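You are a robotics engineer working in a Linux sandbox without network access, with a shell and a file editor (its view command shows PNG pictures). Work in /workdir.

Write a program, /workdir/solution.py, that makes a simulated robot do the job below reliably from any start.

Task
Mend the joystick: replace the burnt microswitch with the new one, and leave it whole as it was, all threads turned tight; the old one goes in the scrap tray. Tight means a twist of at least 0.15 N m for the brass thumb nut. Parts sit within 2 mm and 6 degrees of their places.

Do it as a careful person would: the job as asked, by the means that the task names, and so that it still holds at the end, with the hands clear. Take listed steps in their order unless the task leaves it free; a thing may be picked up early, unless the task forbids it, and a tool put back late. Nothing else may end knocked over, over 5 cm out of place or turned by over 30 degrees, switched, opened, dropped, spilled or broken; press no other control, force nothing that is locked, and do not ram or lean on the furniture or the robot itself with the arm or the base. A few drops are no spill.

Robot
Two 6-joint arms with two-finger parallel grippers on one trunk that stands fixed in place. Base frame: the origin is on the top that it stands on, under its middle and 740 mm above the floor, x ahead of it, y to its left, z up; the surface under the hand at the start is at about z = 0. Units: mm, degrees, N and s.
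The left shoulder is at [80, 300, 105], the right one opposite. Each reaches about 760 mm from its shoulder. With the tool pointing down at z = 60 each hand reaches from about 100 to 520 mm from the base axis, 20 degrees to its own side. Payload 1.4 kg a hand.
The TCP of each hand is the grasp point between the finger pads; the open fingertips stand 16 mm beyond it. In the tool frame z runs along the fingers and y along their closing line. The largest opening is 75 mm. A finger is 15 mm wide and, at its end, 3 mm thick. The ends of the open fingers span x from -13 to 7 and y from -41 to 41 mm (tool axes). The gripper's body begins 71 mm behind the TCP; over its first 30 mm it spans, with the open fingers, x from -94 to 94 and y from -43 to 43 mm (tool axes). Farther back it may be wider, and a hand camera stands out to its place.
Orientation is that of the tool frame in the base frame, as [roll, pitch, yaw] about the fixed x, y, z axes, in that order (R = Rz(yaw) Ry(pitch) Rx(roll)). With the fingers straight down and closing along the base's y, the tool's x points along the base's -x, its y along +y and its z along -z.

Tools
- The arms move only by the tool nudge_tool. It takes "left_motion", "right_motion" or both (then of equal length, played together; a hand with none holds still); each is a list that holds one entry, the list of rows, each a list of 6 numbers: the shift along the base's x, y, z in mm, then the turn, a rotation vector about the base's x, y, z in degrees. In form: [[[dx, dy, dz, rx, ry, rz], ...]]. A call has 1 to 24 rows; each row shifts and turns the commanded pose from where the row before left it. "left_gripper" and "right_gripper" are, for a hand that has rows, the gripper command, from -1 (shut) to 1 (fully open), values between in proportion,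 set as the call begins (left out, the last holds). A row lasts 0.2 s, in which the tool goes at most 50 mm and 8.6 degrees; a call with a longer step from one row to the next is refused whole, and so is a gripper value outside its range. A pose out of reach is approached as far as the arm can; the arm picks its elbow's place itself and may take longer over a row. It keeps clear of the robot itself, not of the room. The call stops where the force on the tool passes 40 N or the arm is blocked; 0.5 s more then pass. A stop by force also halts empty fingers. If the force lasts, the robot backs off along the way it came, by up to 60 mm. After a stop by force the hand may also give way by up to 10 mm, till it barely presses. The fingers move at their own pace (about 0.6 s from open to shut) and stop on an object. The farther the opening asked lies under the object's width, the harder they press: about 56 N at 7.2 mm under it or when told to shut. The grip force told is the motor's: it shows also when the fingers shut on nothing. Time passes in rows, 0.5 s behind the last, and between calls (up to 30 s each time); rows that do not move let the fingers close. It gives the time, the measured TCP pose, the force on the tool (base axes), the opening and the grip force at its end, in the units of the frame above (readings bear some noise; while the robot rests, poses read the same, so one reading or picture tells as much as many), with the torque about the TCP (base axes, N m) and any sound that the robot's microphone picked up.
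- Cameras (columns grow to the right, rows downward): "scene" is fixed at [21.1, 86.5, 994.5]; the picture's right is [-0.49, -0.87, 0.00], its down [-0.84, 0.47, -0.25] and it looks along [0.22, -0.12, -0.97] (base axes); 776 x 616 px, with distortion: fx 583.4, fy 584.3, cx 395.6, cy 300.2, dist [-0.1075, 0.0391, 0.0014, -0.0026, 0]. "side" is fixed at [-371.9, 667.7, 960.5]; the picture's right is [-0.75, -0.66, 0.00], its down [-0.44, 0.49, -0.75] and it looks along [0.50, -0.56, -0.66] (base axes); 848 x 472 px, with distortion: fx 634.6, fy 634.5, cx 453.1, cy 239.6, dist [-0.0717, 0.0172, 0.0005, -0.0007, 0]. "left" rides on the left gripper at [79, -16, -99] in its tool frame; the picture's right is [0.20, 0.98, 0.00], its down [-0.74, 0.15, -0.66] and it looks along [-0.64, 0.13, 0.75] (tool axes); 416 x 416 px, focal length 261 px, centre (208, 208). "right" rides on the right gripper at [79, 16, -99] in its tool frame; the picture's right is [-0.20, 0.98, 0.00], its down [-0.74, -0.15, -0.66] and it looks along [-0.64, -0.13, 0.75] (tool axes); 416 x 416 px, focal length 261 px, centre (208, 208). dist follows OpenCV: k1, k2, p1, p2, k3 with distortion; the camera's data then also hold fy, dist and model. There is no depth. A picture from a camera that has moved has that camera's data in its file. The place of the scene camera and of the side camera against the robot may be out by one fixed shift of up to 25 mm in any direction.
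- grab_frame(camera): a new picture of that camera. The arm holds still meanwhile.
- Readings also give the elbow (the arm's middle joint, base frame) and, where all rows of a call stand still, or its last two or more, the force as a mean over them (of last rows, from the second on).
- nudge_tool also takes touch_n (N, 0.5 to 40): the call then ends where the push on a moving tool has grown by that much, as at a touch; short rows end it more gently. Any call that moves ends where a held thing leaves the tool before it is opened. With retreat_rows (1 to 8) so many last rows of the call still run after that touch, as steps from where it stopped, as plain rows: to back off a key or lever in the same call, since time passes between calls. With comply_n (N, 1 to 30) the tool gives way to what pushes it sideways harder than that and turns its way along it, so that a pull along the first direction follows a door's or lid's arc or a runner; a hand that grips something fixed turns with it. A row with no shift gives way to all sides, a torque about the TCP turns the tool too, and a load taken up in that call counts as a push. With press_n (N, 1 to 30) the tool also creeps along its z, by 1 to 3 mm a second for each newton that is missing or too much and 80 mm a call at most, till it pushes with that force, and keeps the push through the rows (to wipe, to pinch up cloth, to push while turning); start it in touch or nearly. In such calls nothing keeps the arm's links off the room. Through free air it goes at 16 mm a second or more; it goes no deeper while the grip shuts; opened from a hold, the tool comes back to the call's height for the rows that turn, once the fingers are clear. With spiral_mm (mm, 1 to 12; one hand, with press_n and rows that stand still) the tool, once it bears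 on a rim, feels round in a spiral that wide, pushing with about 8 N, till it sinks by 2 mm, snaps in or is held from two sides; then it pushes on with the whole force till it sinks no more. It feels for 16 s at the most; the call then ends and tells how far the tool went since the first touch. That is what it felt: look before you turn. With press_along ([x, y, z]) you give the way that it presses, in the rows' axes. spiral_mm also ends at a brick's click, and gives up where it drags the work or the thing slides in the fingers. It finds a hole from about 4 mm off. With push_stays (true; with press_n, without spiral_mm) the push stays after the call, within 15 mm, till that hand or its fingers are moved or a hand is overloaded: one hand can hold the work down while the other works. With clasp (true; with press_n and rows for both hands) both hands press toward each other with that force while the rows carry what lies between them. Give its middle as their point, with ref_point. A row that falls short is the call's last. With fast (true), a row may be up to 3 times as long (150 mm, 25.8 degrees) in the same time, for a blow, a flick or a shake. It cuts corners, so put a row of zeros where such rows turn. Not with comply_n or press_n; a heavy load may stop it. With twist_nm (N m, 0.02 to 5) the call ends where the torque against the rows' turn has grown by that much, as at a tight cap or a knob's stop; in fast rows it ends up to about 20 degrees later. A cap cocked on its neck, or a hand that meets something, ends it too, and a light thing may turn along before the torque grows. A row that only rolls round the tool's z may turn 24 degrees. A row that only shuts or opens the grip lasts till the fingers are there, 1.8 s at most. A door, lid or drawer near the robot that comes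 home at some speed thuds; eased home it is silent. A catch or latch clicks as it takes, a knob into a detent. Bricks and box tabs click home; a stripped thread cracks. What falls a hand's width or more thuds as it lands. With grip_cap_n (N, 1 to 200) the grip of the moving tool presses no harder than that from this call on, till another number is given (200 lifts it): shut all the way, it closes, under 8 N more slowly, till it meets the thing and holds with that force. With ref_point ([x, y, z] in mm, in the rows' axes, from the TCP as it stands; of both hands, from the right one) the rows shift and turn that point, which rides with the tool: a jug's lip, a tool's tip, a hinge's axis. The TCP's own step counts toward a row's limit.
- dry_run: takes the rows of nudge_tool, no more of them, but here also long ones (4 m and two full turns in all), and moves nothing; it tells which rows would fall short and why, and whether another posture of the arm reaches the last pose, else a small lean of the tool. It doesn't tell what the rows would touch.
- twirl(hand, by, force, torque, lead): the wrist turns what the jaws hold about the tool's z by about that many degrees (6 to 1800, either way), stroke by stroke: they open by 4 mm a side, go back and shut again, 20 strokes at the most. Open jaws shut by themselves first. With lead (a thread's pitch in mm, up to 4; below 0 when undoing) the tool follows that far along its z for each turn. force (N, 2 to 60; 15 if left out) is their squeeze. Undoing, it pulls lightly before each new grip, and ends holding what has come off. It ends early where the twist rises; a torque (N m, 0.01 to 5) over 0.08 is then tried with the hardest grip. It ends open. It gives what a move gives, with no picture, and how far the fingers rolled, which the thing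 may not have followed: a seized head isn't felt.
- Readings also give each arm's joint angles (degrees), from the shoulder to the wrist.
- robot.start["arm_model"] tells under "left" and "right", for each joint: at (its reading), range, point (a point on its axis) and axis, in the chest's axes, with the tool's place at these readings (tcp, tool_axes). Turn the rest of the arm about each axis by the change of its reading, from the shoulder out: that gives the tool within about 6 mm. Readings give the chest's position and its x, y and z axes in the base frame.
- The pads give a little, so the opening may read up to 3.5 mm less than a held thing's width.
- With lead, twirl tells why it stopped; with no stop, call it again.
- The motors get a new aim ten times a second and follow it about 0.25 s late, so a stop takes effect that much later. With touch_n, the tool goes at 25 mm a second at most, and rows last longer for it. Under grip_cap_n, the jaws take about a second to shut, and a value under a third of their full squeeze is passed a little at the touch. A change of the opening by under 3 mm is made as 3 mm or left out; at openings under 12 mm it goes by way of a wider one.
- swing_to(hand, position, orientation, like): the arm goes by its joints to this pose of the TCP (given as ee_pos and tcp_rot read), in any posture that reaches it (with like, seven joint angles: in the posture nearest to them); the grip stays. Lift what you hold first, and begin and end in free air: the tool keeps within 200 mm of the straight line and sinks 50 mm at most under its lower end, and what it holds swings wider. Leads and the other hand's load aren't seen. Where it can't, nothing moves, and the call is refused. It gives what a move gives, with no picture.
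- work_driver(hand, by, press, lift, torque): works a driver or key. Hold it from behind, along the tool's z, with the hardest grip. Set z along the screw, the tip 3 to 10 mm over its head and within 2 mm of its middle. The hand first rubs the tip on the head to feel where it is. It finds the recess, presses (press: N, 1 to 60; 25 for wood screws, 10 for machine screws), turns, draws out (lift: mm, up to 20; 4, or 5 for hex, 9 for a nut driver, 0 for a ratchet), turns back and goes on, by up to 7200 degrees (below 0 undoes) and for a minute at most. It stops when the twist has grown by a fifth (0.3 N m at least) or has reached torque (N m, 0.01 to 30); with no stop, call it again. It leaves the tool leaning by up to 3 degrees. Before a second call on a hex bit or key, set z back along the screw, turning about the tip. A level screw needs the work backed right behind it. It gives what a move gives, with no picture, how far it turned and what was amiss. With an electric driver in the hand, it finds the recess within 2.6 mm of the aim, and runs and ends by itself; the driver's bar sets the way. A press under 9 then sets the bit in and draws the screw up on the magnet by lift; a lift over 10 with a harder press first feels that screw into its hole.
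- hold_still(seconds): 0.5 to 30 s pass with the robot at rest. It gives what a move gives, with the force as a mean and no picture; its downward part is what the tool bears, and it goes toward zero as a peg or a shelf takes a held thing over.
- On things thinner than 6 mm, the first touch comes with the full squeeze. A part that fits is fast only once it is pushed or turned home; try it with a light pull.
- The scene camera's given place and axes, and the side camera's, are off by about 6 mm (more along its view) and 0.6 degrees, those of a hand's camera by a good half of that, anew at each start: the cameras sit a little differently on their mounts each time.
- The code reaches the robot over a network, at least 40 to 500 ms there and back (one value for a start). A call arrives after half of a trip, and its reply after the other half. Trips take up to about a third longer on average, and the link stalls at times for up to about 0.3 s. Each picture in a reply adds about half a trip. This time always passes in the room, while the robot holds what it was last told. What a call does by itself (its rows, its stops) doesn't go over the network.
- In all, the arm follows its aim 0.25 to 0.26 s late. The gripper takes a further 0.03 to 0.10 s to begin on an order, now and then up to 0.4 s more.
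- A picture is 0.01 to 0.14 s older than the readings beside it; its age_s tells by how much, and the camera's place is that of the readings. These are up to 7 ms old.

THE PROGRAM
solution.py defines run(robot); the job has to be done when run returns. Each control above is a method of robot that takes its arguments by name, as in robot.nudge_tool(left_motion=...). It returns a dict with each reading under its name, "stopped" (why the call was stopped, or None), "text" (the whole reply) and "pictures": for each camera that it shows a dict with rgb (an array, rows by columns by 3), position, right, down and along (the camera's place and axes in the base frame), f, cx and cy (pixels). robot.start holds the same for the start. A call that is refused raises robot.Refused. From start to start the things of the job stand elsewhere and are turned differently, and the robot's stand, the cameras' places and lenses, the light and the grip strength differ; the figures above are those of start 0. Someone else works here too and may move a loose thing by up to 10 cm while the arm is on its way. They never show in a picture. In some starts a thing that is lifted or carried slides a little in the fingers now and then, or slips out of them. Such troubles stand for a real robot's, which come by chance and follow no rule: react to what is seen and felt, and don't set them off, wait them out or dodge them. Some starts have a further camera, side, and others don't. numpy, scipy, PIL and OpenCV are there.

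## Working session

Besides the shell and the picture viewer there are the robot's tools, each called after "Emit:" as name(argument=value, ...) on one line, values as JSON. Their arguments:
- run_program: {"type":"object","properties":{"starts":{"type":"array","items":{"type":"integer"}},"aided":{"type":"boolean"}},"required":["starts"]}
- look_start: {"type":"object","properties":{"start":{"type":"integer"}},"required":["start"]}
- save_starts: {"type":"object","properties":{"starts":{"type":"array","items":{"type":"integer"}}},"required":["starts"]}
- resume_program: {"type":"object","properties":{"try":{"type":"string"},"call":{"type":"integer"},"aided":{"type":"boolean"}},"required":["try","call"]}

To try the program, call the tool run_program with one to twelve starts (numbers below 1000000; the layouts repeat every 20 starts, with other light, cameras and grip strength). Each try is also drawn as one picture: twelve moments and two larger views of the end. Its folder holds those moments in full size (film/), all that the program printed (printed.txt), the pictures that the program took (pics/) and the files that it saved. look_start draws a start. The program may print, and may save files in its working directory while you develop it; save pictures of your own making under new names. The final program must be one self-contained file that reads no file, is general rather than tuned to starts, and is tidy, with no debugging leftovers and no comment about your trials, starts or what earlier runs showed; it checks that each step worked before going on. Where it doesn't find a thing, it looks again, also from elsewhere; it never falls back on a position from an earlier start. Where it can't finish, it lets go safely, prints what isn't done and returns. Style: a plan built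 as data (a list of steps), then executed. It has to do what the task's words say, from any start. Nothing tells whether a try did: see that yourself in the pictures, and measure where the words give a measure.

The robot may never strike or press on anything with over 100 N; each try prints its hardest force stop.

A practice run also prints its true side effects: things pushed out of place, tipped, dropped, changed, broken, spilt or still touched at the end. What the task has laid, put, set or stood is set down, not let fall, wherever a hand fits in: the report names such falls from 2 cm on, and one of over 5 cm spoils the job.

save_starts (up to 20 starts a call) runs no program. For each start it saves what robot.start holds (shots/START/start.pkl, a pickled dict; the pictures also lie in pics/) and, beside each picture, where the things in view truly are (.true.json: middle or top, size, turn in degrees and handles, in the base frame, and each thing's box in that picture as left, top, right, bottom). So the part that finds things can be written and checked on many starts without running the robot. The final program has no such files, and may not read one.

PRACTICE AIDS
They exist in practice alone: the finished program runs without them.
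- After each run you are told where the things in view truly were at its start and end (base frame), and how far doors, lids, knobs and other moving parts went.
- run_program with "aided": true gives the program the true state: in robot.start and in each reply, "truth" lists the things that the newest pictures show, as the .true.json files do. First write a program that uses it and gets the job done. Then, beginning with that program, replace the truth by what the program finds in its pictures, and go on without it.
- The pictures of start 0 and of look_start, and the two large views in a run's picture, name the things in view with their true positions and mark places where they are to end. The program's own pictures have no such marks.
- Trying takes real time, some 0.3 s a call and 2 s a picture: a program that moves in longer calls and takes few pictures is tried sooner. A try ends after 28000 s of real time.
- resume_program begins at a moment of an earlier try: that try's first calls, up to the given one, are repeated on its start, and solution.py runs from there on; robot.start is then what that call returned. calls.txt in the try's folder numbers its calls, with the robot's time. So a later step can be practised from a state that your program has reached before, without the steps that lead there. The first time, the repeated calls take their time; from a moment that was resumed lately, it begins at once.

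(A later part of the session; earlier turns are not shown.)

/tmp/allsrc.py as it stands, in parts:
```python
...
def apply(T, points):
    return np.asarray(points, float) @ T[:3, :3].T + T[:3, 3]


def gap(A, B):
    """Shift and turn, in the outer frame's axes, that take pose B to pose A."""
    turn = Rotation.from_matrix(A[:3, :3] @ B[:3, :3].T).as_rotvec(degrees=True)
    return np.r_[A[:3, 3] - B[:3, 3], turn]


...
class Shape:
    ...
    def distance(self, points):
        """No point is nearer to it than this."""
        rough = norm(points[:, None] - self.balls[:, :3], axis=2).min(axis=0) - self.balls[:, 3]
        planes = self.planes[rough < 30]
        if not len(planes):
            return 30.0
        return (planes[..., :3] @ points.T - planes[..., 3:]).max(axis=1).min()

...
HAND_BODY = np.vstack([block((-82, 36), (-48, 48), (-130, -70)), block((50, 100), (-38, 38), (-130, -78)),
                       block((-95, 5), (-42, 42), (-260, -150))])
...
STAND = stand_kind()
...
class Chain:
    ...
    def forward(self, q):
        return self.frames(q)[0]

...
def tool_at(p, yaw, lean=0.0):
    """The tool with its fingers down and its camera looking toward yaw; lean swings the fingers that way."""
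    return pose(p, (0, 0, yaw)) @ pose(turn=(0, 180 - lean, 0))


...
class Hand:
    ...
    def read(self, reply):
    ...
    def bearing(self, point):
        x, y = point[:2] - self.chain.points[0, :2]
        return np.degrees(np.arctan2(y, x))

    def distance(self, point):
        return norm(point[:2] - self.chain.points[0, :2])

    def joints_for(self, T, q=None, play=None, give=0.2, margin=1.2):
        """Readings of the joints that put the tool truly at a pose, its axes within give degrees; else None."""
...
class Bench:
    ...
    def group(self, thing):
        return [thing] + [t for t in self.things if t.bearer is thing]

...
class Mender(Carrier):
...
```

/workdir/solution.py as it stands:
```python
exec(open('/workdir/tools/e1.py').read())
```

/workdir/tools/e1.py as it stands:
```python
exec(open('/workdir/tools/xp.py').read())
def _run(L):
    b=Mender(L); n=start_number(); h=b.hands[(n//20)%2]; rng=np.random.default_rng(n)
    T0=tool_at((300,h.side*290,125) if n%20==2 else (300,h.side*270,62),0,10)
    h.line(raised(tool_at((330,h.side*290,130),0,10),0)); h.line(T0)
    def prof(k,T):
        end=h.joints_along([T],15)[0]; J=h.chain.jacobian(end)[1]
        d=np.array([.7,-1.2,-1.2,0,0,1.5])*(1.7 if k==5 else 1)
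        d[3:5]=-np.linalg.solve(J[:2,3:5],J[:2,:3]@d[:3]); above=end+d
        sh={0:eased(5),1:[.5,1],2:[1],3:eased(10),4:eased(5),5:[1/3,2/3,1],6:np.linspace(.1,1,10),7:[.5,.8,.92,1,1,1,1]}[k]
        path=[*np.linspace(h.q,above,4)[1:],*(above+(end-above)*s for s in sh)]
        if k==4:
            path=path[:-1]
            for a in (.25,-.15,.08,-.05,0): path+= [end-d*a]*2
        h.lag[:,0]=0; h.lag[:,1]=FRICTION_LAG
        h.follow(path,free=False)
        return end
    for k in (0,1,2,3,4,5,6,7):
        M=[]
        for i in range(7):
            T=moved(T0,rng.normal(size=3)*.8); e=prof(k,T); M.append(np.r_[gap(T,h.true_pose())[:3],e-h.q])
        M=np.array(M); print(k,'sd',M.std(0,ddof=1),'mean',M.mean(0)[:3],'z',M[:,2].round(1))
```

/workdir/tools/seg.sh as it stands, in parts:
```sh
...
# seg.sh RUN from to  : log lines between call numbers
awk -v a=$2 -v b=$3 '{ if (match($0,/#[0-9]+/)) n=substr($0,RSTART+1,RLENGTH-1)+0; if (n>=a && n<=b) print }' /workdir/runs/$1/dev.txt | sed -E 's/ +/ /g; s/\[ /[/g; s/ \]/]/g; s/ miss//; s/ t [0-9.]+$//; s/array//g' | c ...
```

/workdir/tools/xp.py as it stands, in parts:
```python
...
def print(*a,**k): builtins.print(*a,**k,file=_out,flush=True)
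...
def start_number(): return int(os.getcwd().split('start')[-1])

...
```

```bash
cd /workdir; cat runs/018_start*/dev.txt | cut -c1-200
```

```text
     #1 miss [-0.   -0.42 -0.99  0.01  0.48  0.11] F [ 0.8 -0.3 -0.2] w 74.9 0.1 t 1.8
     #2 miss [ 0.28 -0.55  0.51 -0.04 -0.22 -0.01] F [2.1 0.4 0.6] w 74.9 0.1 t 3.1
0 sd [0.61 0.37 0.51 0.17 0.07 0.18 0.11 0.15 0.16] mean [ 0.62 -0.72  0.97] z [1.1 0.4 1.8 0.3 1.1 1.2 1. ]
1 sd [0.3  0.46 0.27 0.14 0.14 0.17 0.13 0.13 0.1 ] mean [ 0.85 -0.73  0.95] z [1.1 1.1 0.6 1.1 0.5 1.  1.2]
2 sd [0.3  0.67 0.42 0.2  0.13 0.13 0.13 0.19 0.21] mean [ 0.04 -0.61  0.42] z [ 0.6  0.4  0.5  0.3 -0.2  0.2  1.2]
3 sd [0.32 0.57 0.7  0.15 0.15 0.16 0.09 0.12 0.14] mean [ 0.51 -0.54  1.54] z [1.  1.5 2.8 0.9 1.  2.1 1.5]
4 sd [0.6  0.7  0.51 0.1  0.18 0.13 0.08 0.08 0.13] mean [1.09 0.72 1.09] z [0.8 1.1 1.9 0.4 1.4 1.3 0.6]
5 sd [0.29 0.47 0.77 0.19 0.15 0.12 0.09 0.14 0.2 ] mean [ 1.66 -0.03  0.38] z [ 1.2  1.1  1.   0.5 -0.2 -0.4 -0.7]
6 sd [0.55 0.45 0.92 0.15 0.2  0.1  0.12 0.22 0.19] mean [1.62 0.55 1.07] z [1.  0.2 2.3 0.3 2.4 0.8 0.5]
7 sd [0.45 0.59 0.37 0.18 0.15 0.13 0.18 0.17 0.25] mean [1.46 0.73 1.58] z [2.  0.9 1.7 1.8 1.7 1.3 1.6]
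END 144.1 58 cpu 0.69581406
     #1 miss [ 0.29  0.12  0.7  -0.11  0.28  0.18] F [0.7 0.1 1.6] w 75.1 0.0 t 1.8
     #2 miss [-0.42  0.21 -0.58  0.12 -0.12 -0.18] F [ 1.8 -0.3  0.8] w 75.1 0.0 t 2.9
0 sd [0.49 0.65 0.67 0.11 0.21 0.14 0.07 0.1  0.1 ] mean [0.4  0.37 0.93] z [0.5 0.9 2.1 0.1 0.4 1.3 1.1]
1 sd [0.8  0.81 0.68 0.29 0.25 0.18 0.1  0.15 0.36] mean [0.44 0.68 0.69] z [ 0.7  0.6  1.8  0.3  0.9 -0.5  1. ]
2 sd [0.95 0.38 0.59 0.13 0.18 0.23 0.16 0.12 0.2 ] mean [-0.14  0.8   0.66] z [ 0.7 -0.3  0.3  0.8  0.5  1.4  1.3]
3 sd [0.29 0.26 0.72 0.2  0.14 0.18 0.17 0.23 0.24] mean [0.59 0.39 0.86] z [ 0.6  1.4  1.5  0.2 -0.2  1.7  0.8]
4 sd [0.59 0.86 0.81 0.2  0.18 0.16 0.15 0.13 0.25] mean [ 0.87 -0.64  0.71] z [-0.5  0.8  1.4  0.   1.9  0.5  0.8]
5 sd [0.62 0.52 1.28 0.12 0.11 0.26 0.31 0.14 0.2 ] mean [1.4  0.53 0.47] z [ 1.7  2.5  1.  -0.3 -0.3 -0.3 -0.9]
6 sd [0.72 0.45 0.73 0.19 0.24 0.22 0.14 0.2  0.22] mean [ 1.11 -0.41  0.36] z [ 0.8 -0.6  0.6  0.1  0.5  1.5 -0.4]
7 sd [0.47 0.42 0.82 0.13 0.18 0.15 0.21 0.1  0.24] mean [ 1.01 -0.68  0.91] z [ 1.   0.7  0.3  1.6 -0.2  0.8  2.3]
END 141.1 58 cpu 0.696391269
     #1 miss [-1.41 -0.08 -0.4  -0.31  0.28  0.14] F [1.4 0.3 1.3] w 74.9 0.1 t 1.9
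     #2 miss [ 1.09  0.44  1.41  0.4   0.08 -0.02] F [ 1.3 -0.4  0.8] w 74.9 0.0 t 3.7
0 sd [0.4  0.59 0.69 0.15 0.11 0.15 0.13 0.16 0.11] mean [0.4  0.67 0.92] z [ 0.8  0.9  0.8  0.8 -0.2  2.2  1.1]
1 sd [0.48 0.21 0.47 0.1  0.13 0.1  0.1  0.12 0.14] mean [0.51 0.96 0.91] z [1.  1.2 0.6 0.4 0.7 0.7 1.8]
2 sd [0.46 0.78 0.6  0.18 0.13 0.19 0.17 0.11 0.16] mean [0.33 0.95 0.3 ] z [ 0.   0.2 -0.1  1.6  0.   0.3 -0.1]
3 sd [0.63 0.4  0.67 0.11 0.19 0.14 0.1  0.18 0.1 ] mean [1.1  1.27 0.83] z [ 0.3  1.9  0.6  1.4  0.9 -0.1  0.8]
4 sd [0.44 0.73 0.41 0.17 0.14 0.06 0.12 0.09 0.12] mean [1.61 0.54 0.72] z [0.6 1.3 0.5 0.8 0.5 0.1 1.2]
5 sd [0.65 0.55 0.58 0.15 0.21 0.2  0.11 0.15 0.14] mean [1.65 1.92 0.39] z [-0.3  0.4  0.8  0.1  1.4  0.4 -0. ]
6 sd [0.67 0.48 1.01 0.19 0.24 0.2  0.16 0.15 0.12] mean [1.9  1.53 1.93] z [1.3 0.4 3.3 2.9 2.4 1.9 1.2]
7 sd [0.45 0.55 0.51 0.09 0.18 0.14 0.11 0.11 0.11] mean [1.37 0.76 2.04] z [1.7 1.9 2.4 1.2 2.8 2.1 2.2]
END 146.9 58 cpu 0.714815769
     #1 miss [-1.21  1.17 -1.1  -0.19  0.28  0.07] F [1.5 0.2 0.4] w 75.1 0.0 t 1.8
     #2 miss [ 0.29 -0.14  0.42 -0.1   0.28 -0.03] F [ 0.9 -0.3  0.6] w 75.1 0.0 t 3.6
0 sd [0.53 0.52 0.4  0.2  0.21 0.21 0.21 0.11 0.16] mean [ 0.95 -0.79  0.53] z [1.  1.1 0.2 0.6 0.1 0.5 0.3]
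1 sd [0.69 0.54 0.75 0.19 0.32 0.17 0.21 0.11 0.19] mean [ 1.52 -1.84  0.65] z [-0.2  1.3  0.3  0.7  0.6  1.9 -0. ]
2 sd [1.23 0.85 0.55 0.25 0.16 0.22 0.27 0.15 0.29] mean [ 1.91 -0.87  1.1 ] z [1.5 1.7 1.2 0.6 0.3 0.7 1.6]
3 sd [0.73 0.48 0.58 0.13 0.18 0.22 0.22 0.12 0.19] mean [ 0.76 -0.88  0.78] z [ 0.8  1.5  1.3  0.4 -0.2  0.5  1.1]
4 sd [0.86 0.93 1.26 0.22 0.21 0.3  0.29 0.08 0.24] mean [1.1  0.53 1.75] z [-0.4  2.   1.7  1.7  3.3  0.9  3. ]
5 sd [0.56 0.5  0.89 0.19 0.21 0.15 0.1  0.17 0.18] mean [ 1.22 -0.92  0.93] z [0.3 2.  1.6 0.2 2.  0.2 0.1]
6 sd [0.38 0.38 1.27 0.12 0.19 0.32 0.33 0.13 0.15] mean [ 0.8  -0.35  1.97] z [1.4 0.4 1.  1.7 1.9 3.8 3.5]
7 sd [0.59 0.27 0.57 0.14 0.26 0.2  0.13 0.16 0.17] mean [1.07 0.46 2.93] z [3.4 2.4 2.4 2.3 3.6 3.1 3.3]
END 144.9 58 cpu 0.699046249
```

```bash
cd /workdir; python3 - <<'E'
import re,glob,numpy as np,collections
D=collections.defaultdict(list)
for f in glob.glob('runs/01[67]_start*/dev.txt'):
    L=open(f).read().split('\n'); part=None
    for i,l in enumerate(L):
        if l.startswith(('== mount','== set_down','== scrap')): part=' '.join(l.split()[1:3]); k=0
        if l.strip().startswith('sink #'):
            v=[float(x) for x in re.search(r'miss \[(.*?)\]',l).group(1).split()]; F=[float(x) for x in re.search(r'F \[(.*?)\]',l).group(1).split()]
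            tag=L[i+1].split()[1:]
            if tag[1]=='3.3': D[part].append((v[2]-2,F[2]))
            if tag[1]=='1.5':
                if tag[0]=='False': D[part].append((v[2]-2-3*k,F[2]))
                k+=1
for p,v in sorted(D.items()):
    v=np.array(v); print(p,len(v),np.sort(v[:,0]).round(1).tolist())
E
```

```text
mount dust 23 [-0.2, -0.2, -0.0, -0.0, 0.4, 0.6, 0.6, 0.8, 1.0, 1.1, 1.2, 1.8, 2.2, 3.6, 4.3, 5.4, 6.0, 6.2, 6.2, 6.2, 6.4, 6.4, 6.4]
mount gate 17 [0.0, 0.5, 0.6, 0.6, 0.6, 0.7, 0.8, 0.8, 0.8, 1.0, 1.1, 1.2, 1.6, 1.8, 2.3, 3.0, 4.0]
mount link 14 [-0.5, -0.1, -0.1, -0.0, -0.0, 0.1, 0.1, 0.1, 0.1, 0.2, 0.5, 0.6, 5.8, 20.4]
mount new 14 [-0.5, 0.0, 0.1, 0.2, 0.3, 0.4, 0.4, 0.4, 0.5, 0.5, 0.5, 0.6, 0.7, 6.1]
scrap burnt 19 [-1.4, -1.1, -0.4, -0.0, 0.1, 0.3, 0.4, 0.4, 0.6, 0.7, 0.7, 0.8, 1.4, 1.4, 1.5, 5.1, 14.7, 26.7, 32.3]
set_down dust 21 [-0.3, 0.0, 0.1, 0.1, 0.2, 0.2, 0.4, 0.5, 0.5, 0.5, 0.6, 0.6, 0.7, 0.8, 0.8, 1.0, 1.0, 1.0, 1.7, 1.8, 8.9]
set_down gate 21 [-1.3, -0.4, -0.2, -0.1, -0.1, 0.2, 0.3, 0.4, 0.5, 0.6, 0.8, 0.9, 0.9, 1.1, 1.1, 1.1, 1.1, 1.7, 3.4, 6.5, 6.6]
set_down left 22 [-2.1, -2.1, -1.9, -1.5, -1.4, -1.4, -1.0, -0.5, -0.3, -0.1, -0.1, 0.0, 0.1, 0.3, 0.4, 0.5, 1.2, 1.4, 1.5, 1.5, 2.3, 2.9]
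set_down link 18 [-1.6, -1.3, -1.3, -0.8, -0.3, -0.2, -0.2, -0.1, -0.1, -0.1, 0.0, 0.1, 0.3, 0.3, 0.5, 0.6, 1.4, 2.6]
set_down new 3 [0.3, 0.8, 0.9]
set_down right 21 [-1.4, -1.3, -1.0, -0.9, -0.8, -0.3, -0.3, -0.2, -0.2, -0.1, -0.0, 0.0, 0.2, 0.4, 0.4, 0.4, 0.5, 0.8, 1.1, 1.3, 1.8]
```

```bash
cd /workdir; for r in 017_start30 017_start20; do awk '/STEP mount dust/,/STEP screw_on/' runs/$r/dev.txt | sed -E 's/ +/ /g; s/\[ /[/g; s/ \]/]/g; s/ miss//; s/ t [0-9.]+$//; s/array//g' | grep -v "sight joy\|SINK" | awk '/watch_held/{k++; if(k%2==0) next} {print}' | cut -c1-120 | sed -n '10,62p'; echo; done
```

```text
 jaws #285 52.5 55.0 23.0 [0.3 0.2 0.3]
 pick #286 [0.12 -0.42 0.13 0.1 -0.04 -0.03] F [0. 0.1 -0.8] w 55.0 22.4
 fit #287 watch_held dust guard 0.82 105 [-0.08 0.1 -0.01 -0.05 0.17 -0.01]
 go #288 right [248. -13. 159.] -270 [2.86 0.61 -0.12 0.55 -0.42 -0.33]
 fit #289 watch_held dust guard 0.84 108 [0.08 0.1 -0.26 0.01 0.17 -0.08]
 come_down #290 [-0.52 -0.27 0.95 0.19 -0.2 -0.14] F [0.2 0.8 1.] w 55.0 22.4
 fit #291 watch_held dust guard 0.86 110 [0. 0.06 -0.03 0.04 0.07 0.02]
 come_down #292 [0.2 0.75 -0.03 -0.07 -0.08 0.37] F [0.1 0.8 0.7] w 55.0 22.5
 fit #293 watch_held dust guard 0.84 108 [-0.01 0.03 0.01 0.07 0.04 0.06]
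 come_down #294 [-0.08 -0.02 -0.15 -0.12 0. -0.01] F [-0.2 0.9 0.5] w 55.0 22.5
 fit #295 watch_held dust guard 0.85 109 [0. -0. -0.01 0.01 0.03 0.01]
 sink #296 [0.04 -0.18 -0.58 -0.24 -0. -0.09] F [-0.1 0.9 0.2] w 55.0 22.4
 sink #297 [-0.42 -0.27 4.19 0.4 -0.15 0.15] F [1.1 0.8 0.2] w 55.0 22.2
 mount #298 [0.11 -1.42 1.38 0.22 -0.22 -0.01] F [-0.2 -0.6 -1.6] w 55.0 22.8
 fit #299 watch_held dust guard 0.85 108 [0.08 0.23 -0.16 -1.4 -0.04 0.01]
 come_down #300 [0.07 -0.42 0.98 -0.25 -0.19 -0.11] F [-0.5 1. 0.2] w 55.0 22.1
 fit #301 watch_held dust guard 0.85 109 [-0.05 -0.1 0.12 -0.21 -0.04 0.]
 come_down #302 [0.28 0.41 0.13 0.13 0.06 0.15] F [0. 1.6 0.8] w 55.0 23.1
 fit #303 watch_held dust guard 0.85 108 [-0.03 -0.07 0.07 -0.07 -0.03 -0.01]
 come_down #304 [0.03 -0.25 -0.4 -0.11 0.13 -0.07] F [0.8 0.3 0.6] w 55.0 23.0
 fit #305 watch_held dust guard 0.84 107 [-0.02 -0.05 0.05 -0.03 0.01 0.02]
 sink #306 [-0.08 0.01 -0.56 -0. 0.06 -0.05] F [0.7 1.1 0.6] w 55.0 23.1
 sink #307 [-0.23 -0.47 7.99 0.92 -0.39 -0.07] F [0.5 1.8 4.9] w 55.0 22.6
 mount #308 [-0.22 -0.91 0.33 -0.04 -0.15 0.14] F [0.2 0.6 -0.7] w 55.0 23.1
 fit #309 watch_held dust guard 0.84 107 [0.04 0.17 -0.12 -0.91 -0.05 0.06]
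 come_down #310 [-0.04 -0.7 -0.22 -0.35 0.04 -0.01] F [0.7 1.4 1.4] w 55.0 22.0
 fit #311 watch_held dust guard 0.87 111 [-0. -0.04 0.06 -0.14 -0.03 -0.08]
 come_down #312 [0.64 -1.01 0.06 0.19 0.17 0.11] F [-0.5 0.7 1.] w 55.0 22.6
 fit #313 watch_held dust guard 0.86 109 [-0.03 -0.05 0.06 -0.03 -0.04 0.01]
 come_down #314 [-0.99 0.05 0.29 -0.01 -0.14 -0.14] F [-0.2 1.8 0.8] w 55.0 22.9
 fit #315 watch_held dust guard 0.87 111 [0.01 0. 0.01 -0. -0.02 0.]
 come_down #316 [0.06 0.16 0.57 0.01 -0.04 0.26] F [-0.1 0.7 -0.4] w 55.0 22.4
 fit #317 watch_held dust guard 0.85 108 [-0.02 -0.01 0.02 -0.01 -0.02 0.02]
 sink #318 [0.28 -0.76 -0.88 -0.32 0.23 0.24] F [0.5 1.2 0.6] w 55.0 22.5
 sink #319 [-0.29 0.32 8.37 0.9 -0.32 -0.02] F [0.1 0.1 3.5] w 55.0 22.8
 mount #320 [0.06 -1.97 2.01 0.05 -0.1 0.05] F [-0.9 -1.1 -1.7] w 55.0 22.0
 fit #321 watch_held dust guard 0.85 109 [0.07 0.05 -0.07 -0.98 -0.03 -0.01]
 come_down #322 [0.16 0.85 0.4 -0.21 0.01 -0.06] F [1.5 1.1 0.] w 55.0 22.9
 fit #323 watch_held dust guard 0.87 110 [-0.09 -0.07 0.12 -0.15 -0.05 -0.04]
 sink #324 [-0.24 0.02 -1.38 0.04 0.35 -0.28] F [1.1 1.1 0.1] w 55.0 22.4
 sink #325 [-0.31 -1.29 8.37 1.18 -0.25 0.02] F [-0.1 2. 4.5] w 55.0 22.8
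 mount #326 [-0.8 -1.05 1.7 0.11 0.23 0.13] F [-1.4 -0.8 -0.9] w 55.0 22.2
 fit #327 watch_held dust guard 0.86 109 [0.06 0.15 -0.09 -0.81 -0.04 0.06]
 come_down #328 [-0.17 -0.15 -1.09 0.22 0. -0.09] F [0.3 0.4 0.] w 55.0 22.5
 fit #329 watch_held dust guard 0.85 108 [-0. -0.01 0.04 -0.01 -0.03 0.01]
 come_down #330 [0.04 -0.46 -0.75 -0.02 0.02 -0.1] F [0.1 0.8 0.8] w 55.0 23.0
 fit #331 watch_held dust guard 0.88 111 [-0. -0.06 -0. -0.15 -0.02 -0.04]
 sink #332 [0.58 0.32 1.06 -0.1 -0.11 -0.02] F [0.7 1.6 0.7] w 55.0 23.2
 sink #333 [-0.7 0.13 2.58 0.54 0.18 0.31] F [-0.6 0.4 3.7] w 55.0 22.3
 release #334 [-0.17 -1. -0.1 -0.16 0.05 -0.07] F [-1. -1.2 -0.8] w 55.0 22.7
 jaws #335 70.0 69.9 0.1 [-0.3 -0.6 0.2]
 release #336 [-1.21 -0.08 2.35 0.14 -0.06 0.12] F [-0.7 -1. -0.3] w 69.9 0.0
 fit #337 check_seated dust guard 0.88 117 [-0.18 -0.45 0.34 -0.31 0.17 0.29]

 jaws #298 52.5 55.2 21.1 [0.3 0.5 1.2]
 pick #299 [-0.88 -1.92 -3.5 -0.23 0.41 -0.14] F [-0.2 0.2 -0.9] w 55.2 21.5
 fit #300 watch_held dust guard 0.84 106 [-0.07 0.07 0.15 -0.06 -0.07 0.1]
 go #301 right [249. -11. 159.] 90 [0.63 1.82 -2. -0.36 -0.18 0.21]
 fit #302 watch_held dust guard 0.83 105 [0.05 0.17 -0.28 0.09 0.02 -0.03]
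 come_down #303 [2.83 -1.46 3.14 -0.06 -0.16 -0.4] F [0.1 0.8 1.1] w 55.2 21.8
 fit #304 watch_held dust guard 0.85 107 [-0. 0.05 -0.06 0.06 -0.05 0.04]
 come_down #305 [-0.4 -0.34 0.39 0.19 0.26 0.1] F [0.2 1.4 0.5] w 55.2 21.5
 fit #306 watch_held dust guard 0.84 106 [-0.01 0.04 -0.02 0.05 -0.06 0.02]
 come_down #307 [-0.79 0.14 -1.26 0.15 -0.18 -0.] F [0.2 -0.2 0.2] w 55.2 22.0
 fit #308 watch_held dust guard 0.84 107 [0.01 0.03 0.02 0.06 -0.01 0.04]
 come_down #309 [-0.98 -0.18 -0.83 -0.23 0.32 0.12] F [0.9 1.4 0.3] w 55.2 21.5
 fit #310 watch_held dust guard 0.85 108 [-0.01 -0. 0. 0.02 -0.02 0.02]
 come_down #311 [1.42 0.67 1.91 0.13 -0.26 -0.05] F [0.1 1.1 0.] w 55.2 21.6
 fit #312 watch_held dust guard 0.86 109 [-0. -0. -0.06 -0.06 -0. -0.04]
 sink #313 [0.59 0.75 6.19 1.47 -0.75 0.17] F [1.2 1.7 4.2] w 55.2 22.0
 mount #314 [-0.82 -0.61 0.01 -0.21 0.36 -0.04] F [-1.9 -2.7 -2.2] w 55.2 21.5
 fit #315 watch_held dust guard 0.82 104 [0.06 0.2 -0.04 -1.54 -0.09 0.04]
 come_down #316 [-0.53 -0.71 -1.32 -0.37 0.18 -0.18] F [0.5 0.7 0.3] w 55.2 21.5
 fit #317 watch_held dust guard 0.85 108 [-0.05 -0.11 0.13 -0.23 -0.07 0.]
 come_down #318 [-0.26 -0.19 -0.99 0.19 0.13 0.23] F [-0.2 0. -1.2] w 55.2 21.6
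 fit #319 watch_held dust guard 0.85 107 [-0.01 -0.06 0.06 -0.08 -0.01 -0.01]
 come_down #320 [0.45 -0.18 -1.08 -0. 0. -0.01] F [-0.4 1.8 0.4] w 55.2 21.8
 fit #321 watch_held dust guard 0.85 108 [-0.02 -0.03 0.04 -0.02 -0.02 -0.]
 sink #322 [0.12 -0.35 0.84 0.07 0.06 -0.] F [-0.6 0.9 0.2] w 55.2 21.5
 sink #323 [-0.2 -0.37 8.24 0.92 -0.45 0.05] F [-0.3 1.9 5.4] w 55.2 21.5
 mount #324 [0.34 -0.74 -0.13 -0.32 0.02 0.11] F [-0.2 -1.4 -1.3] w 55.2 21.8
 fit #325 watch_held dust guard 0.84 107 [0.05 0.16 -0.05 -1.02 -0.07 0.05]
 come_down #326 [0.83 0.26 1.02 0.14 -0.27 -0.26] F [0.8 2.2 2.2] w 55.2 21.5
 fit #327 watch_held dust guard 0.87 110 [-0.02 -0.08 0.06 -0.17 -0.04 -0.03]
 sink #328 [-1.03 -0.83 0.53 -0.38 0.17 0.] F [0.6 0.2 0.4] w 55.2 21.1
 sink #329 [-1.06 -0.1 8.25 0.98 -0.3 0.19] F [0.9 1.8 4.] w 55.2 21.6
 mount #330 [3.08 -1.93 0.73 -0.23 0.22 -0.87] F [-1.3 -0.3 -0.6] w 55.2 21.3
 fit #331 watch_held dust guard 0.84 105 [0.01 0.05 0.02 -1.17 -0.07 -0.]
 come_down #332 [0.27 -0.28 0.6 -0.01 -0.13 0.31] F [0.4 1.6 1.2] w 55.2 21.7
 fit #333 watch_held dust guard 0.86 109 [-0. -0.03 0.03 -0.16 -0.09 0.02]
 sink #334 [-1.07 0.59 -0.42 0.11 0.19 0.11] F [0. 1.5 0.4] w 55.2 21.6
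 sink #335 [-0.64 -0.56 7.37 0.95 -0.32 0.17] F [-0.9 1.6 4.1] w 55.2 21.4
 mount #336 [-0.59 -2.27 1.4 0. 0.32 -0.06] F [-0.7 -1.5 -1.] w 55.2 21.7
 fit #337 watch_held dust guard 0.83 105 [0.07 0.28 -0.07 -1.9 -0.1 0.1]
 come_down #338 [-0.91 0.54 -0.12 0.23 0.28 0.03] F [0.8 1.5 0.3] w 55.2 21.1
 fit #339 watch_held dust guard 0.84 106 [-0.06 -0.04 0.13 0.1 -0.1 -0.01]
 sink #340 [0.12 0.17 1. 0.29 0.01 -0.08] F [0.9 0.6 0.1] w 55.2 21.1
 sink #341 [-0.75 -0.84 1.96 0.21 -0.06 0.18] F [0.6 1.3 1.6] w 55.2 21.2
 release #342 [-0.1 0.12 -0.02 0.03 0.05 0.12] F [-0.1 0.3 -0.1] w 55.2 21.1
 jaws #343 70.2 70.1 0.1 [-0.5 0. -0.2]
 release #344 [-1.5 -1.8 -1.28 -0.15 0.27 0.08] F [-0.4 -0.6 -1.7] w 70.1 0.1
 fit #345 check_seated dust guard 0.88 117 [-0.31 -0.9 0.7 -0.37 0.33 0.16]
STEP screw_on right nut #345 t None
```

```bash
cd /workdir; cat > tools/e2.py <<'E'
exec(open('/workdir/tools/xp.py').read())
def _run(L):
    b=Mender(L); n=start_number(); h=b.hands[n%2]; rng=np.random.default_rng(n); s=h.side; out=[]
    h.error[:]=0
    t0=time.time()
    while len(out)<350:
        if len(out)%2: c=np.array([60,s*300.]); a=np.radians(rng.uniform(-110,30))*s; r0=300; 
        else: c=np.zeros(2); a=np.radians(rng.uniform(0,100))*s; r0=230
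        u=np.array([np.cos(a),np.sin(a),0]); p0=np.r_[c,rng.uniform(25,200) if rng.random()<.5 else rng.uniform(15,50)]+r0*u
        yaw=h.bearing(p0)+rng.uniform(-105,105); lean=rng.uniform(-25,38)
        Ts=[tool_at(p0-u*10*k,yaw,lean) for k in range(21)]; qs=[]; q=None
        for T in Ts:
            q=h.joints_for(T,q,margin=2)
            if q is None: break
            qs.append(q)
        if len(qs)<8: continue
        Ts=Ts[:len(qs)]
        if STAND.shape.distance(apply(Ts[0],HAND_BODY))<25 or STAND.shape.distance(apply(Ts[-1],HAND_BODY))>15: continue
        way=[h.chain.forward(h.q+(qs[0]-h.q)*f) for f in (.33,.66)]+Ts
        rows=[gap(B,A).tolist() for A,B in zip([h.command,*way],way)]
        try: r=L.r.dry_run(**{h.name+'_motion':[rows]})
        except L.Refused as e: print('refused',e); out.append(None); continue
        out.append((h.name,qs,Ts,r['text']))
        if len(out)<4: print(r['text'])
    pickle.dump(out,open('probe.pkl','wb')); L.hold_still(seconds=.5)
E
echo "exec(open('/workdir/tools/e2.py').read())" > solution.py
```

```text
(no output)
```

Emit:
run_program(starts=[2,3], aided=true)

```text
start 2: the program ran to its end; ended at 48 s after 351 calls; force stops 0; side effects: none; picture: runs/019_start2/film.png
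truly, at the start (base frame, mm): microswitch middle [83.0, 101.0, 5.0], turned -78.0 degrees; link board middle [248.0, 90.0, 101.0], turned -90.0 degrees; gate plate middle [248.0, 90.0, 109.0], turned -90.0 degrees; dust guard middle [248.0, 90.0, 118.0], turned -90.0 degrees; brass thumb nut middle [248.0, 135.0, 128.0], turned -90.0 degrees; brass thumb nut middle [248.0, 45.0, 128.0], turned -90.0 degrees; burnt microswitch middle [222.0, 90.0, 93.0], turned 90.0 degrees; scrap tray top [240.0, -125.0, 14.0], turned -90.0 degrees; joystick kit board middle [320.0, 90.0, 5.0], turned -90.0 degrees; scrap tray middle [240.0, -125.0, 21.0], turned -90.0 degrees; arcade joystick middle [248.0, 90.0, 70.0], turned -90.0 degrees; duster middle [299.0, 535.0, 23.0], its own corners [[287.0, 623.0, 25.0], [280.0, 537.0, 5.0], [260.0, 479.0, 10.0], [378.0, 536.0, 6.0]], 19% lying open; rag tub middle [290.0, 535.0, 20.0], turned -90.0 degrees; hinges case middle [657.0, -415.0, 32.0], turned -95.0 degrees; fuses case middle [667.0, 442.0, 32.0], turned -92.0 degrees; joystick leaflet middle [580.0, 27.0, 133.0], turned -92.0 degrees
truly, at the end (base frame, mm): microswitch middle [83.0, 101.0, 5.0], turned -78.0 degrees; link board middle [248.0, 90.0, 101.0], turned -90.0 degrees; gate plate middle [248.0, 90.0, 109.0], turned -90.0 degrees; dust guard middle [248.0, 90.0, 118.0], turned -90.0 degrees; brass thumb nut middle [248.0, 135.0, 128.0], turned -90.0 degrees; brass thumb nut middle [248.0, 45.0, 128.0], turned -90.0 degrees; burnt microswitch middle [222.0, 90.0, 93.0], turned 90.0 degrees; scrap tray top [240.0, -125.0, 14.0], turned -90.0 degrees; joystick kit board middle [320.0, 90.0, 5.0], turned -90.0 degrees; scrap tray middle [240.0, -125.0, 21.0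], turned -90.0 degrees; arcade joystick middle [248.0, 90.0, 70.0], turned -90.0 degrees; duster middle [299.0, 535.0, 23.0], its own corners [[287.0, 623.0, 25.0], [280.0, 537.0, 5.0], [260.0, 479.0, 10.0], [378.0, 536.0, 6.0]], 19% lying open; rag tub middle [290.0, 535.0, 20.0], turned -90.0 degrees; hinges case middle [657.0, -415.0, 32.0], turned -95.0 degrees; fuses case middle [667.0, 442.0, 32.0], turned -92.0 degrees; joystick leaflet middle [580.0, 27.0, 133.0], turned -92.0 degrees

start 3: the program ran to its end; ended at 79 s after 351 calls; force stops 0; side effects: none; picture: runs/019_start3/film.png
truly, at the start (base frame, mm): microswitch middle [93.0, 33.0, 5.0], turned 76.0 degrees; microswitch middle [198.0, 16.0, 93.0], turned 0.0 degrees; link board middle [198.0, -10.0, 101.0], turned -90.0 degrees; gate plate middle [198.0, -10.0, 109.0], turned -90.0 degrees; dust guard middle [198.0, -10.0, 118.0], turned -90.0 degrees; brass thumb nut middle [198.0, 35.0, 128.0], turned -90.0 degrees; brass thumb nut middle [198.0, -55.0, 128.0], turned -90.0 degrees; burnt microswitch middle [172.0, -10.0, 93.0], turned 90.0 degrees; scrap tray top [200.0, -151.0, 14.0], turned -71.0 degrees; duster middle [249.0, 435.0, 23.0], its own corners [[237.0, 523.0, 25.0], [230.0, 437.0, 5.0], [210.0, 379.0, 10.0], [328.0, 436.0, 6.0]], 19% lying open; rag tub middle [240.0, 435.0, 20.0], turned -90.0 degrees; fuses case middle [617.0, 342.0, 32.0], turned -92.0 degrees; joystick leaflet middle [530.0, -87.0, 133.0], turned -87.0 degrees; scrap tray middle [200.0, -151.0, 21.0], turned -71.0 degrees; springs case middle [610.0, 510.0, 32.0], turned -87.0 degrees; hinges case middle [607.0, -515.0, 32.0], turned -95.0 degrees
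truly, at the end (base frame, mm): microswitch middle [93.0, 33.0, 5.0], turned 76.0 degrees; microswitch middle [198.0, 16.0, 93.0], turned 0.0 degrees; link board middle [198.0, -10.0, 101.0], turned -90.0 degrees; gate plate middle [198.0, -10.0, 109.0], turned -90.0 degrees; dust guard middle [198.0, -10.0, 118.0], turned -90.0 degrees; brass thumb nut middle [198.0, 35.0, 128.0], turned -90.0 degrees; brass thumb nut middle [198.0, -55.0, 128.0], turned -90.0 degrees; burnt microswitch middle [172.0, -10.0, 93.0], turned 90.0 degrees; scrap tray top [200.0, -151.0, 14.0], turned -71.0 degrees; duster middle [249.0, 435.0, 23.0], its own corners [[237.0, 523.0, 25.0], [230.0, 437.0, 5.0], [210.0, 379.0, 10.0], [328.0, 436.0, 6.0]], 19% lying open; rag tub middle [240.0, 435.0, 20.0], turned -90.0 degrees; fuses case middle [617.0, 342.0, 32.0], turned -92.0 degrees; joystick leaflet middle [530.0, -87.0, 133.0], turned -87.0 degrees; scrap tray middle [200.0, -151.0, 21.0], turned -71.0 degrees; springs case middle [610.0, 510.0, 32.0], turned -87.0 degrees; hinges case middle [607.0, -515.0, 32.0], turned -95.0 degrees
```

```bash
cd /workdir; cat runs/019_start2/dev.txt | cut -c1-700 | head -20
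```

```text
left hand would fall short: row 20, 21, 22, 23 (row 20: the arm would meet the robot's body; short by 5.0 mm and 0.0 degrees; no clear posture reaches the last pose from here; it does with the tool turned by [-30.0, 3.0, 5.0] degrees about the base axes)
left hand would fall short: row 21, 22, 23 (row 21: the arm would meet the robot's body; short by 5.0 mm and 0.0 degrees; no clear posture reaches the last pose from here; it does with the tool turned by [6.0, 29.0, -6.0] degrees about the base axes)
left hand would fall short: row 18, 19, 20, 21, 22, 23 (row 18: the arm would meet the robot's body; short by 11.0 mm and 0.0 degrees; no clear posture reaches the last pose from here)
   #1 hold_still {'seconds': 0.5} None [] 47.8
END 47.8 1 cpu 14.315767396
```

```bash
cd /workdir && ls dev tools && wc -l dev/*.py && cat dev/a_geom.py dev/b_shape.py
```

```text
dev:
a_geom.py
b_shape.py
c_vision.py
d_parts.py
e_arm.py
f_hand.py
g_bench.py
h_finder.py
i_carry.py
j_mend.py
k_plan.py
x_base.py

tools:
__pycache__
ba.py
crop.py
e1.py
e2.py
fing.py
fing0.py
geo1.py
geo2.py
geo3.py
geo4.py
kerr.py
kerr2.py
kin0.py
lag.py
lag2.py
ld.py
m1.py
mock.py
mont.py
plan.py
rep.py
seg.sh
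shots.py
summ.py
x2.py
xp.py
   72 dev/a_geom.py
  128 dev/b_shape.py
  208 dev/c_vision.py
  134 dev/d_parts.py
   47 dev/e_arm.py
  274 dev/f_hand.py
  221 dev/g_bench.py
  187 dev/h_finder.py
  181 dev/i_carry.py
  300 dev/j_mend.py
   49 dev/k_plan.py
   41 dev/x_base.py
 1842 total
from dataclasses import dataclass
from itertools import islice, product

import cv2
import numpy as np
from scipy.linalg import block_diag
from scipy.ndimage import gaussian_filter1d
from scipy.spatial.transform import Rotation

HANDS = ("left", "right")


# ---------------------------------------------------------------- poses (4 x 4; mm, degrees)

def pose(p=(0, 0, 0), turn=(0, 0, 0)):
    T = np.eye(4)
    T[:3, :3] = cv2.Rodrigues(np.radians(np.asarray(turn, float)))[0]
    T[:3, 3] = p
    return T


def flat(x, y, z=0.0, yaw=0.0):
    return pose((x, y, z), (0, 0, yaw))


def inv(T):
    U = np.eye(4)
    U[:3, :3] = T[:3, :3].T
    U[:3, 3] = -T[:3, :3].T @ T[:3, 3]
    return U


def apply(T, points):
    return np.asarray(points, float) @ T[:3, :3].T + T[:3, 3]


def gap(A, B):
    """Shift and turn, in the outer frame's axes, that take pose B to pose A."""
    turn = Rotation.from_matrix(A[:3, :3] @ B[:3, :3].T).as_rotvec(degrees=True)
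    return np.r_[A[:3, 3] - B[:3, 3], turn]


def moved(T, step):
    """The pose after a shift and a turn about its own origin, in the outer frame's axes."""
    step = np.r_[step, np.zeros(6 - len(step))]
    U = pose(turn=step[3:]) @ T
    U[:3, 3] = T[:3, 3] + step[:3]
    return U


def raised(T, height):
    return moved(T, (0, 0, height))


def yaw_of(T):
    return np.degrees(np.arctan2(T[1, 0], T[0, 0]))


def tilt_of(T):
    return np.degrees(np.arccos(np.clip(T[2, 2], -1, 1)))


def wrap(angle, period=360.0):
    return (angle + period / 2) % period - period / 2


def unit(v):
    return v / (np.linalg.norm(v, axis=-1, keepdims=True) + 1e-12)


norm = np.linalg.norm

# ---------------------------------------------------------------- shapes

# Surface colours: hue, hue tolerance, least and most saturation, least and most brightness.
COLOURS = {
    "any": (0, 1e4, -1, 2, -1, 9),
    "grey": (0, 1e4, -1, 0.35, 0.06, 9),
    "white": (0, 1e4, -1, 0.30, 0.30, 9),
    "black": (0, 1e4, -1, 0.30, -1, 0.35),
    "red": (3, 12, 0.25, 2, 0.05, 9),
    "yellow": (50, 12, 0.30, 2, 0.10, 9),
    "brass": (44, 18, 0.15, 2, 0.10, 9),
    "green": (145, 28, 0.22, 2, 0.03, 9),
    "blue": (205, 15, 0.20, 2, 0.10, 9),
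    "orange": (24, 10, 0.50, 2, 0.15, 9),
    "brown": (17, 14, 0.40, 2, -1, 0.50),
}
COLOUR = {name: k for k, name in enumerate(COLOURS)}
COLOUR_TABLE = np.array(list(COLOURS.values()), float)
SHARP, SMOOTH, MARK = range(3)
PLANES = 18
UP = np.array([0.0, 0.0, 1.0])


def rectangle(sx, sy, r=0.0, at=(0, 0), n=3):
    """Outline of a rectangle with rounded corners, anticlockwise."""
    points = []
    for k, (i, j) in enumerate(((1, 1), (-1, 1), (-1, -1), (1, -1))):
        for a in np.radians(90 * k + np.linspace(0, 90, n + 1 if r else 1)):
            points.append((i * (sx / 2 - r) + r * np.cos(a), j * (sy / 2 - r) + r * np.sin(a)))
    return np.array(points) + at


def circle(r, at=(0, 0), n=16):
    a = np.arange(n) * 2 * np.pi / n
    return r * 2 / (1 + np.cos(np.pi / n) * 0.5 + np.cos(np.pi / n) ** 0.5 * 0.5) * np.c_[np.cos(a), np.sin(a)] + at


class Shape:
    """A rigid thing as convex solids, which hide things, and short pieces of edge."""

    def __init__(self, piece=6.0):
        self.piece = piece
        self.edge_rows, self.solid_rows = [], []
        self.corners = []

    def edge(self, a, b, n1, n2, kind=SHARP, inside="any"):
        a, b = np.asarray(a, float), np.asarray(b, float)
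        n = max(1, int(norm(b - a) / self.piece + 0.513))
        for k in range(n):
            self.edge_rows.append(np.r_[a + (b - a) * (k + 0.5) / n, (b - a) / (2 * n), n1, n2, kind, COLOUR[inside]])

    def solid(self, planes, colour, corners):
        spare = np.tile([0, 0, 1, 1e6], (PLANES - len(planes), 1))
        self.solid_rows.append((np.vstack([planes, spare]), COLOUR[colour]))
        self.corners.append(np.asarray(corners, float))

    def prism(self, outline, z0, z1, colour, top=True, foot=True, sides=True):
        after = np.roll(outline, -1, axis=0)
        along = unit(after - outline)
        out = np.c_[along[:, 1], -along[:, 0], np.zeros(len(along))]
        for k, (a, b) in enumerate(zip(outline, after)):
            if top:
                self.edge((*a, z1), (*b, z1), out[k], UP)
            if foot:
                self.edge((*a, z0), (*b, z0), out[k], -UP)
            if sides:
                self.edge((*a, z0), (*a, z1), out[k], out[k - 1], SHARP if out[k] @ out[k - 1] < 0.5 else SMOOTH)
        walls = np.c_[out, np.sum(out[:, :2] * outline, axis=1)]
        corners = [(*p, z) for p in outline for z in (z0, z1)]
        self.solid(np.vstack([[0, 0, 1, z1], [0, 0, -1, -z0], walls]), colour, corners)
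        return self

    def loft(self, rings, colour):
        """A body through rings of four corners each, anticlockwise, from the lowest to the highest."""
        for k, (low, high) in enumerate(zip(rings, rings[1:])):
            out = unit(np.cross(np.roll(low, -1, axis=0) - low, high - low))
            for i in range(4):
                self.edge(low[i], high[i], out[i], out[i - 1])
                if k == len(rings) - 2:
                    self.edge(high[i], high[(i + 1) % 4], out[i], UP)
            ends = [[0, 0, 1, high[0, 2]], [0, 0, -1, -low[0, 2]]]
            self.solid(np.vstack([ends, np.c_[out, np.sum(out * low, axis=1)]]), colour, np.vstack([low, high]))
        return self

    def mark(self, outline, z, inside="any", facing=UP):
        """The rim of a hole or a label on a level face."""
        for a, b in zip(outline, np.roll(outline, -1, axis=0)):
            self.edge((*a, z), (*b, z), facing, unit(np.r_[a[1] - b[1], b[0] - a[0], 0]), MARK, inside)
        return self

    def done(self, heart=(0, 0, 0)):
        self.heart = np.array(heart, float)
        rows = np.array(self.edge_rows).reshape(-1, 14)
        self.mid, self.half, self.n1, self.n2 = (rows[:, k:k + 3] for k in (0, 3, 6, 9))
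        self.kind, self.inside = rows[:, 12].astype(int), rows[:, 13].astype(int)
        self.planes = np.array([planes for planes, _ in self.solid_rows])
        self.colours = np.array([colour for _, colour in self.solid_rows])
        centres = np.array([(c.min(0) + c.max(0)) / 2 for c in self.corners])
        self.balls = np.c_[centres, [norm(c - m, axis=1).max() for c, m in zip(self.corners, centres)]]
        return self

    def distance(self, points):
        """No point is nearer to it than this."""
        rough = norm(points[:, None] - self.balls[:, :3], axis=2).min(axis=0) - self.balls[:, 3]
        planes = self.planes[rough < 30]
        if not len(planes):
            return 30.0
        return (planes[..., :3] @ points.T - planes[..., 3:]).max(axis=1).min()

    def hit(self, origin, rays):
        """Depth, colour and face number of what each ray meets first."""
        depth, colour = np.full(len(rays), np.inf), np.zeros(len(rays), int)
        face = np.full(len(rays), -1)
        to_ball = self.balls[:, :3] - origin
        near = np.sum(to_ball ** 2, axis=1) - (unit(rays) @ to_ball.T) ** 2 <= self.balls[:, 3] ** 2
        for k in np.flatnonzero(near.any(axis=0)):
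            i = np.flatnonzero(near[:, k])
            speed = rays[i] @ self.planes[k, :, :3].T
            speed[np.abs(speed) < 1e-12] = 1e-12
            t = (self.planes[k, :, 3] - self.planes[k, :, :3] @ origin) / speed
            entries = np.where(speed < 0, t, -np.inf)
            enter, leave = entries.max(axis=1), np.where(speed > 0, t, np.inf).min(axis=1)
            first = (enter < leave) & (enter > 0) & (enter < depth[i])
            depth[i[first]], colour[i[first]] = enter[first], self.colours[k]
            face[i[first]] = k * PLANES + entries.argmax(axis=1)[first]
        return depth, colour, face
```

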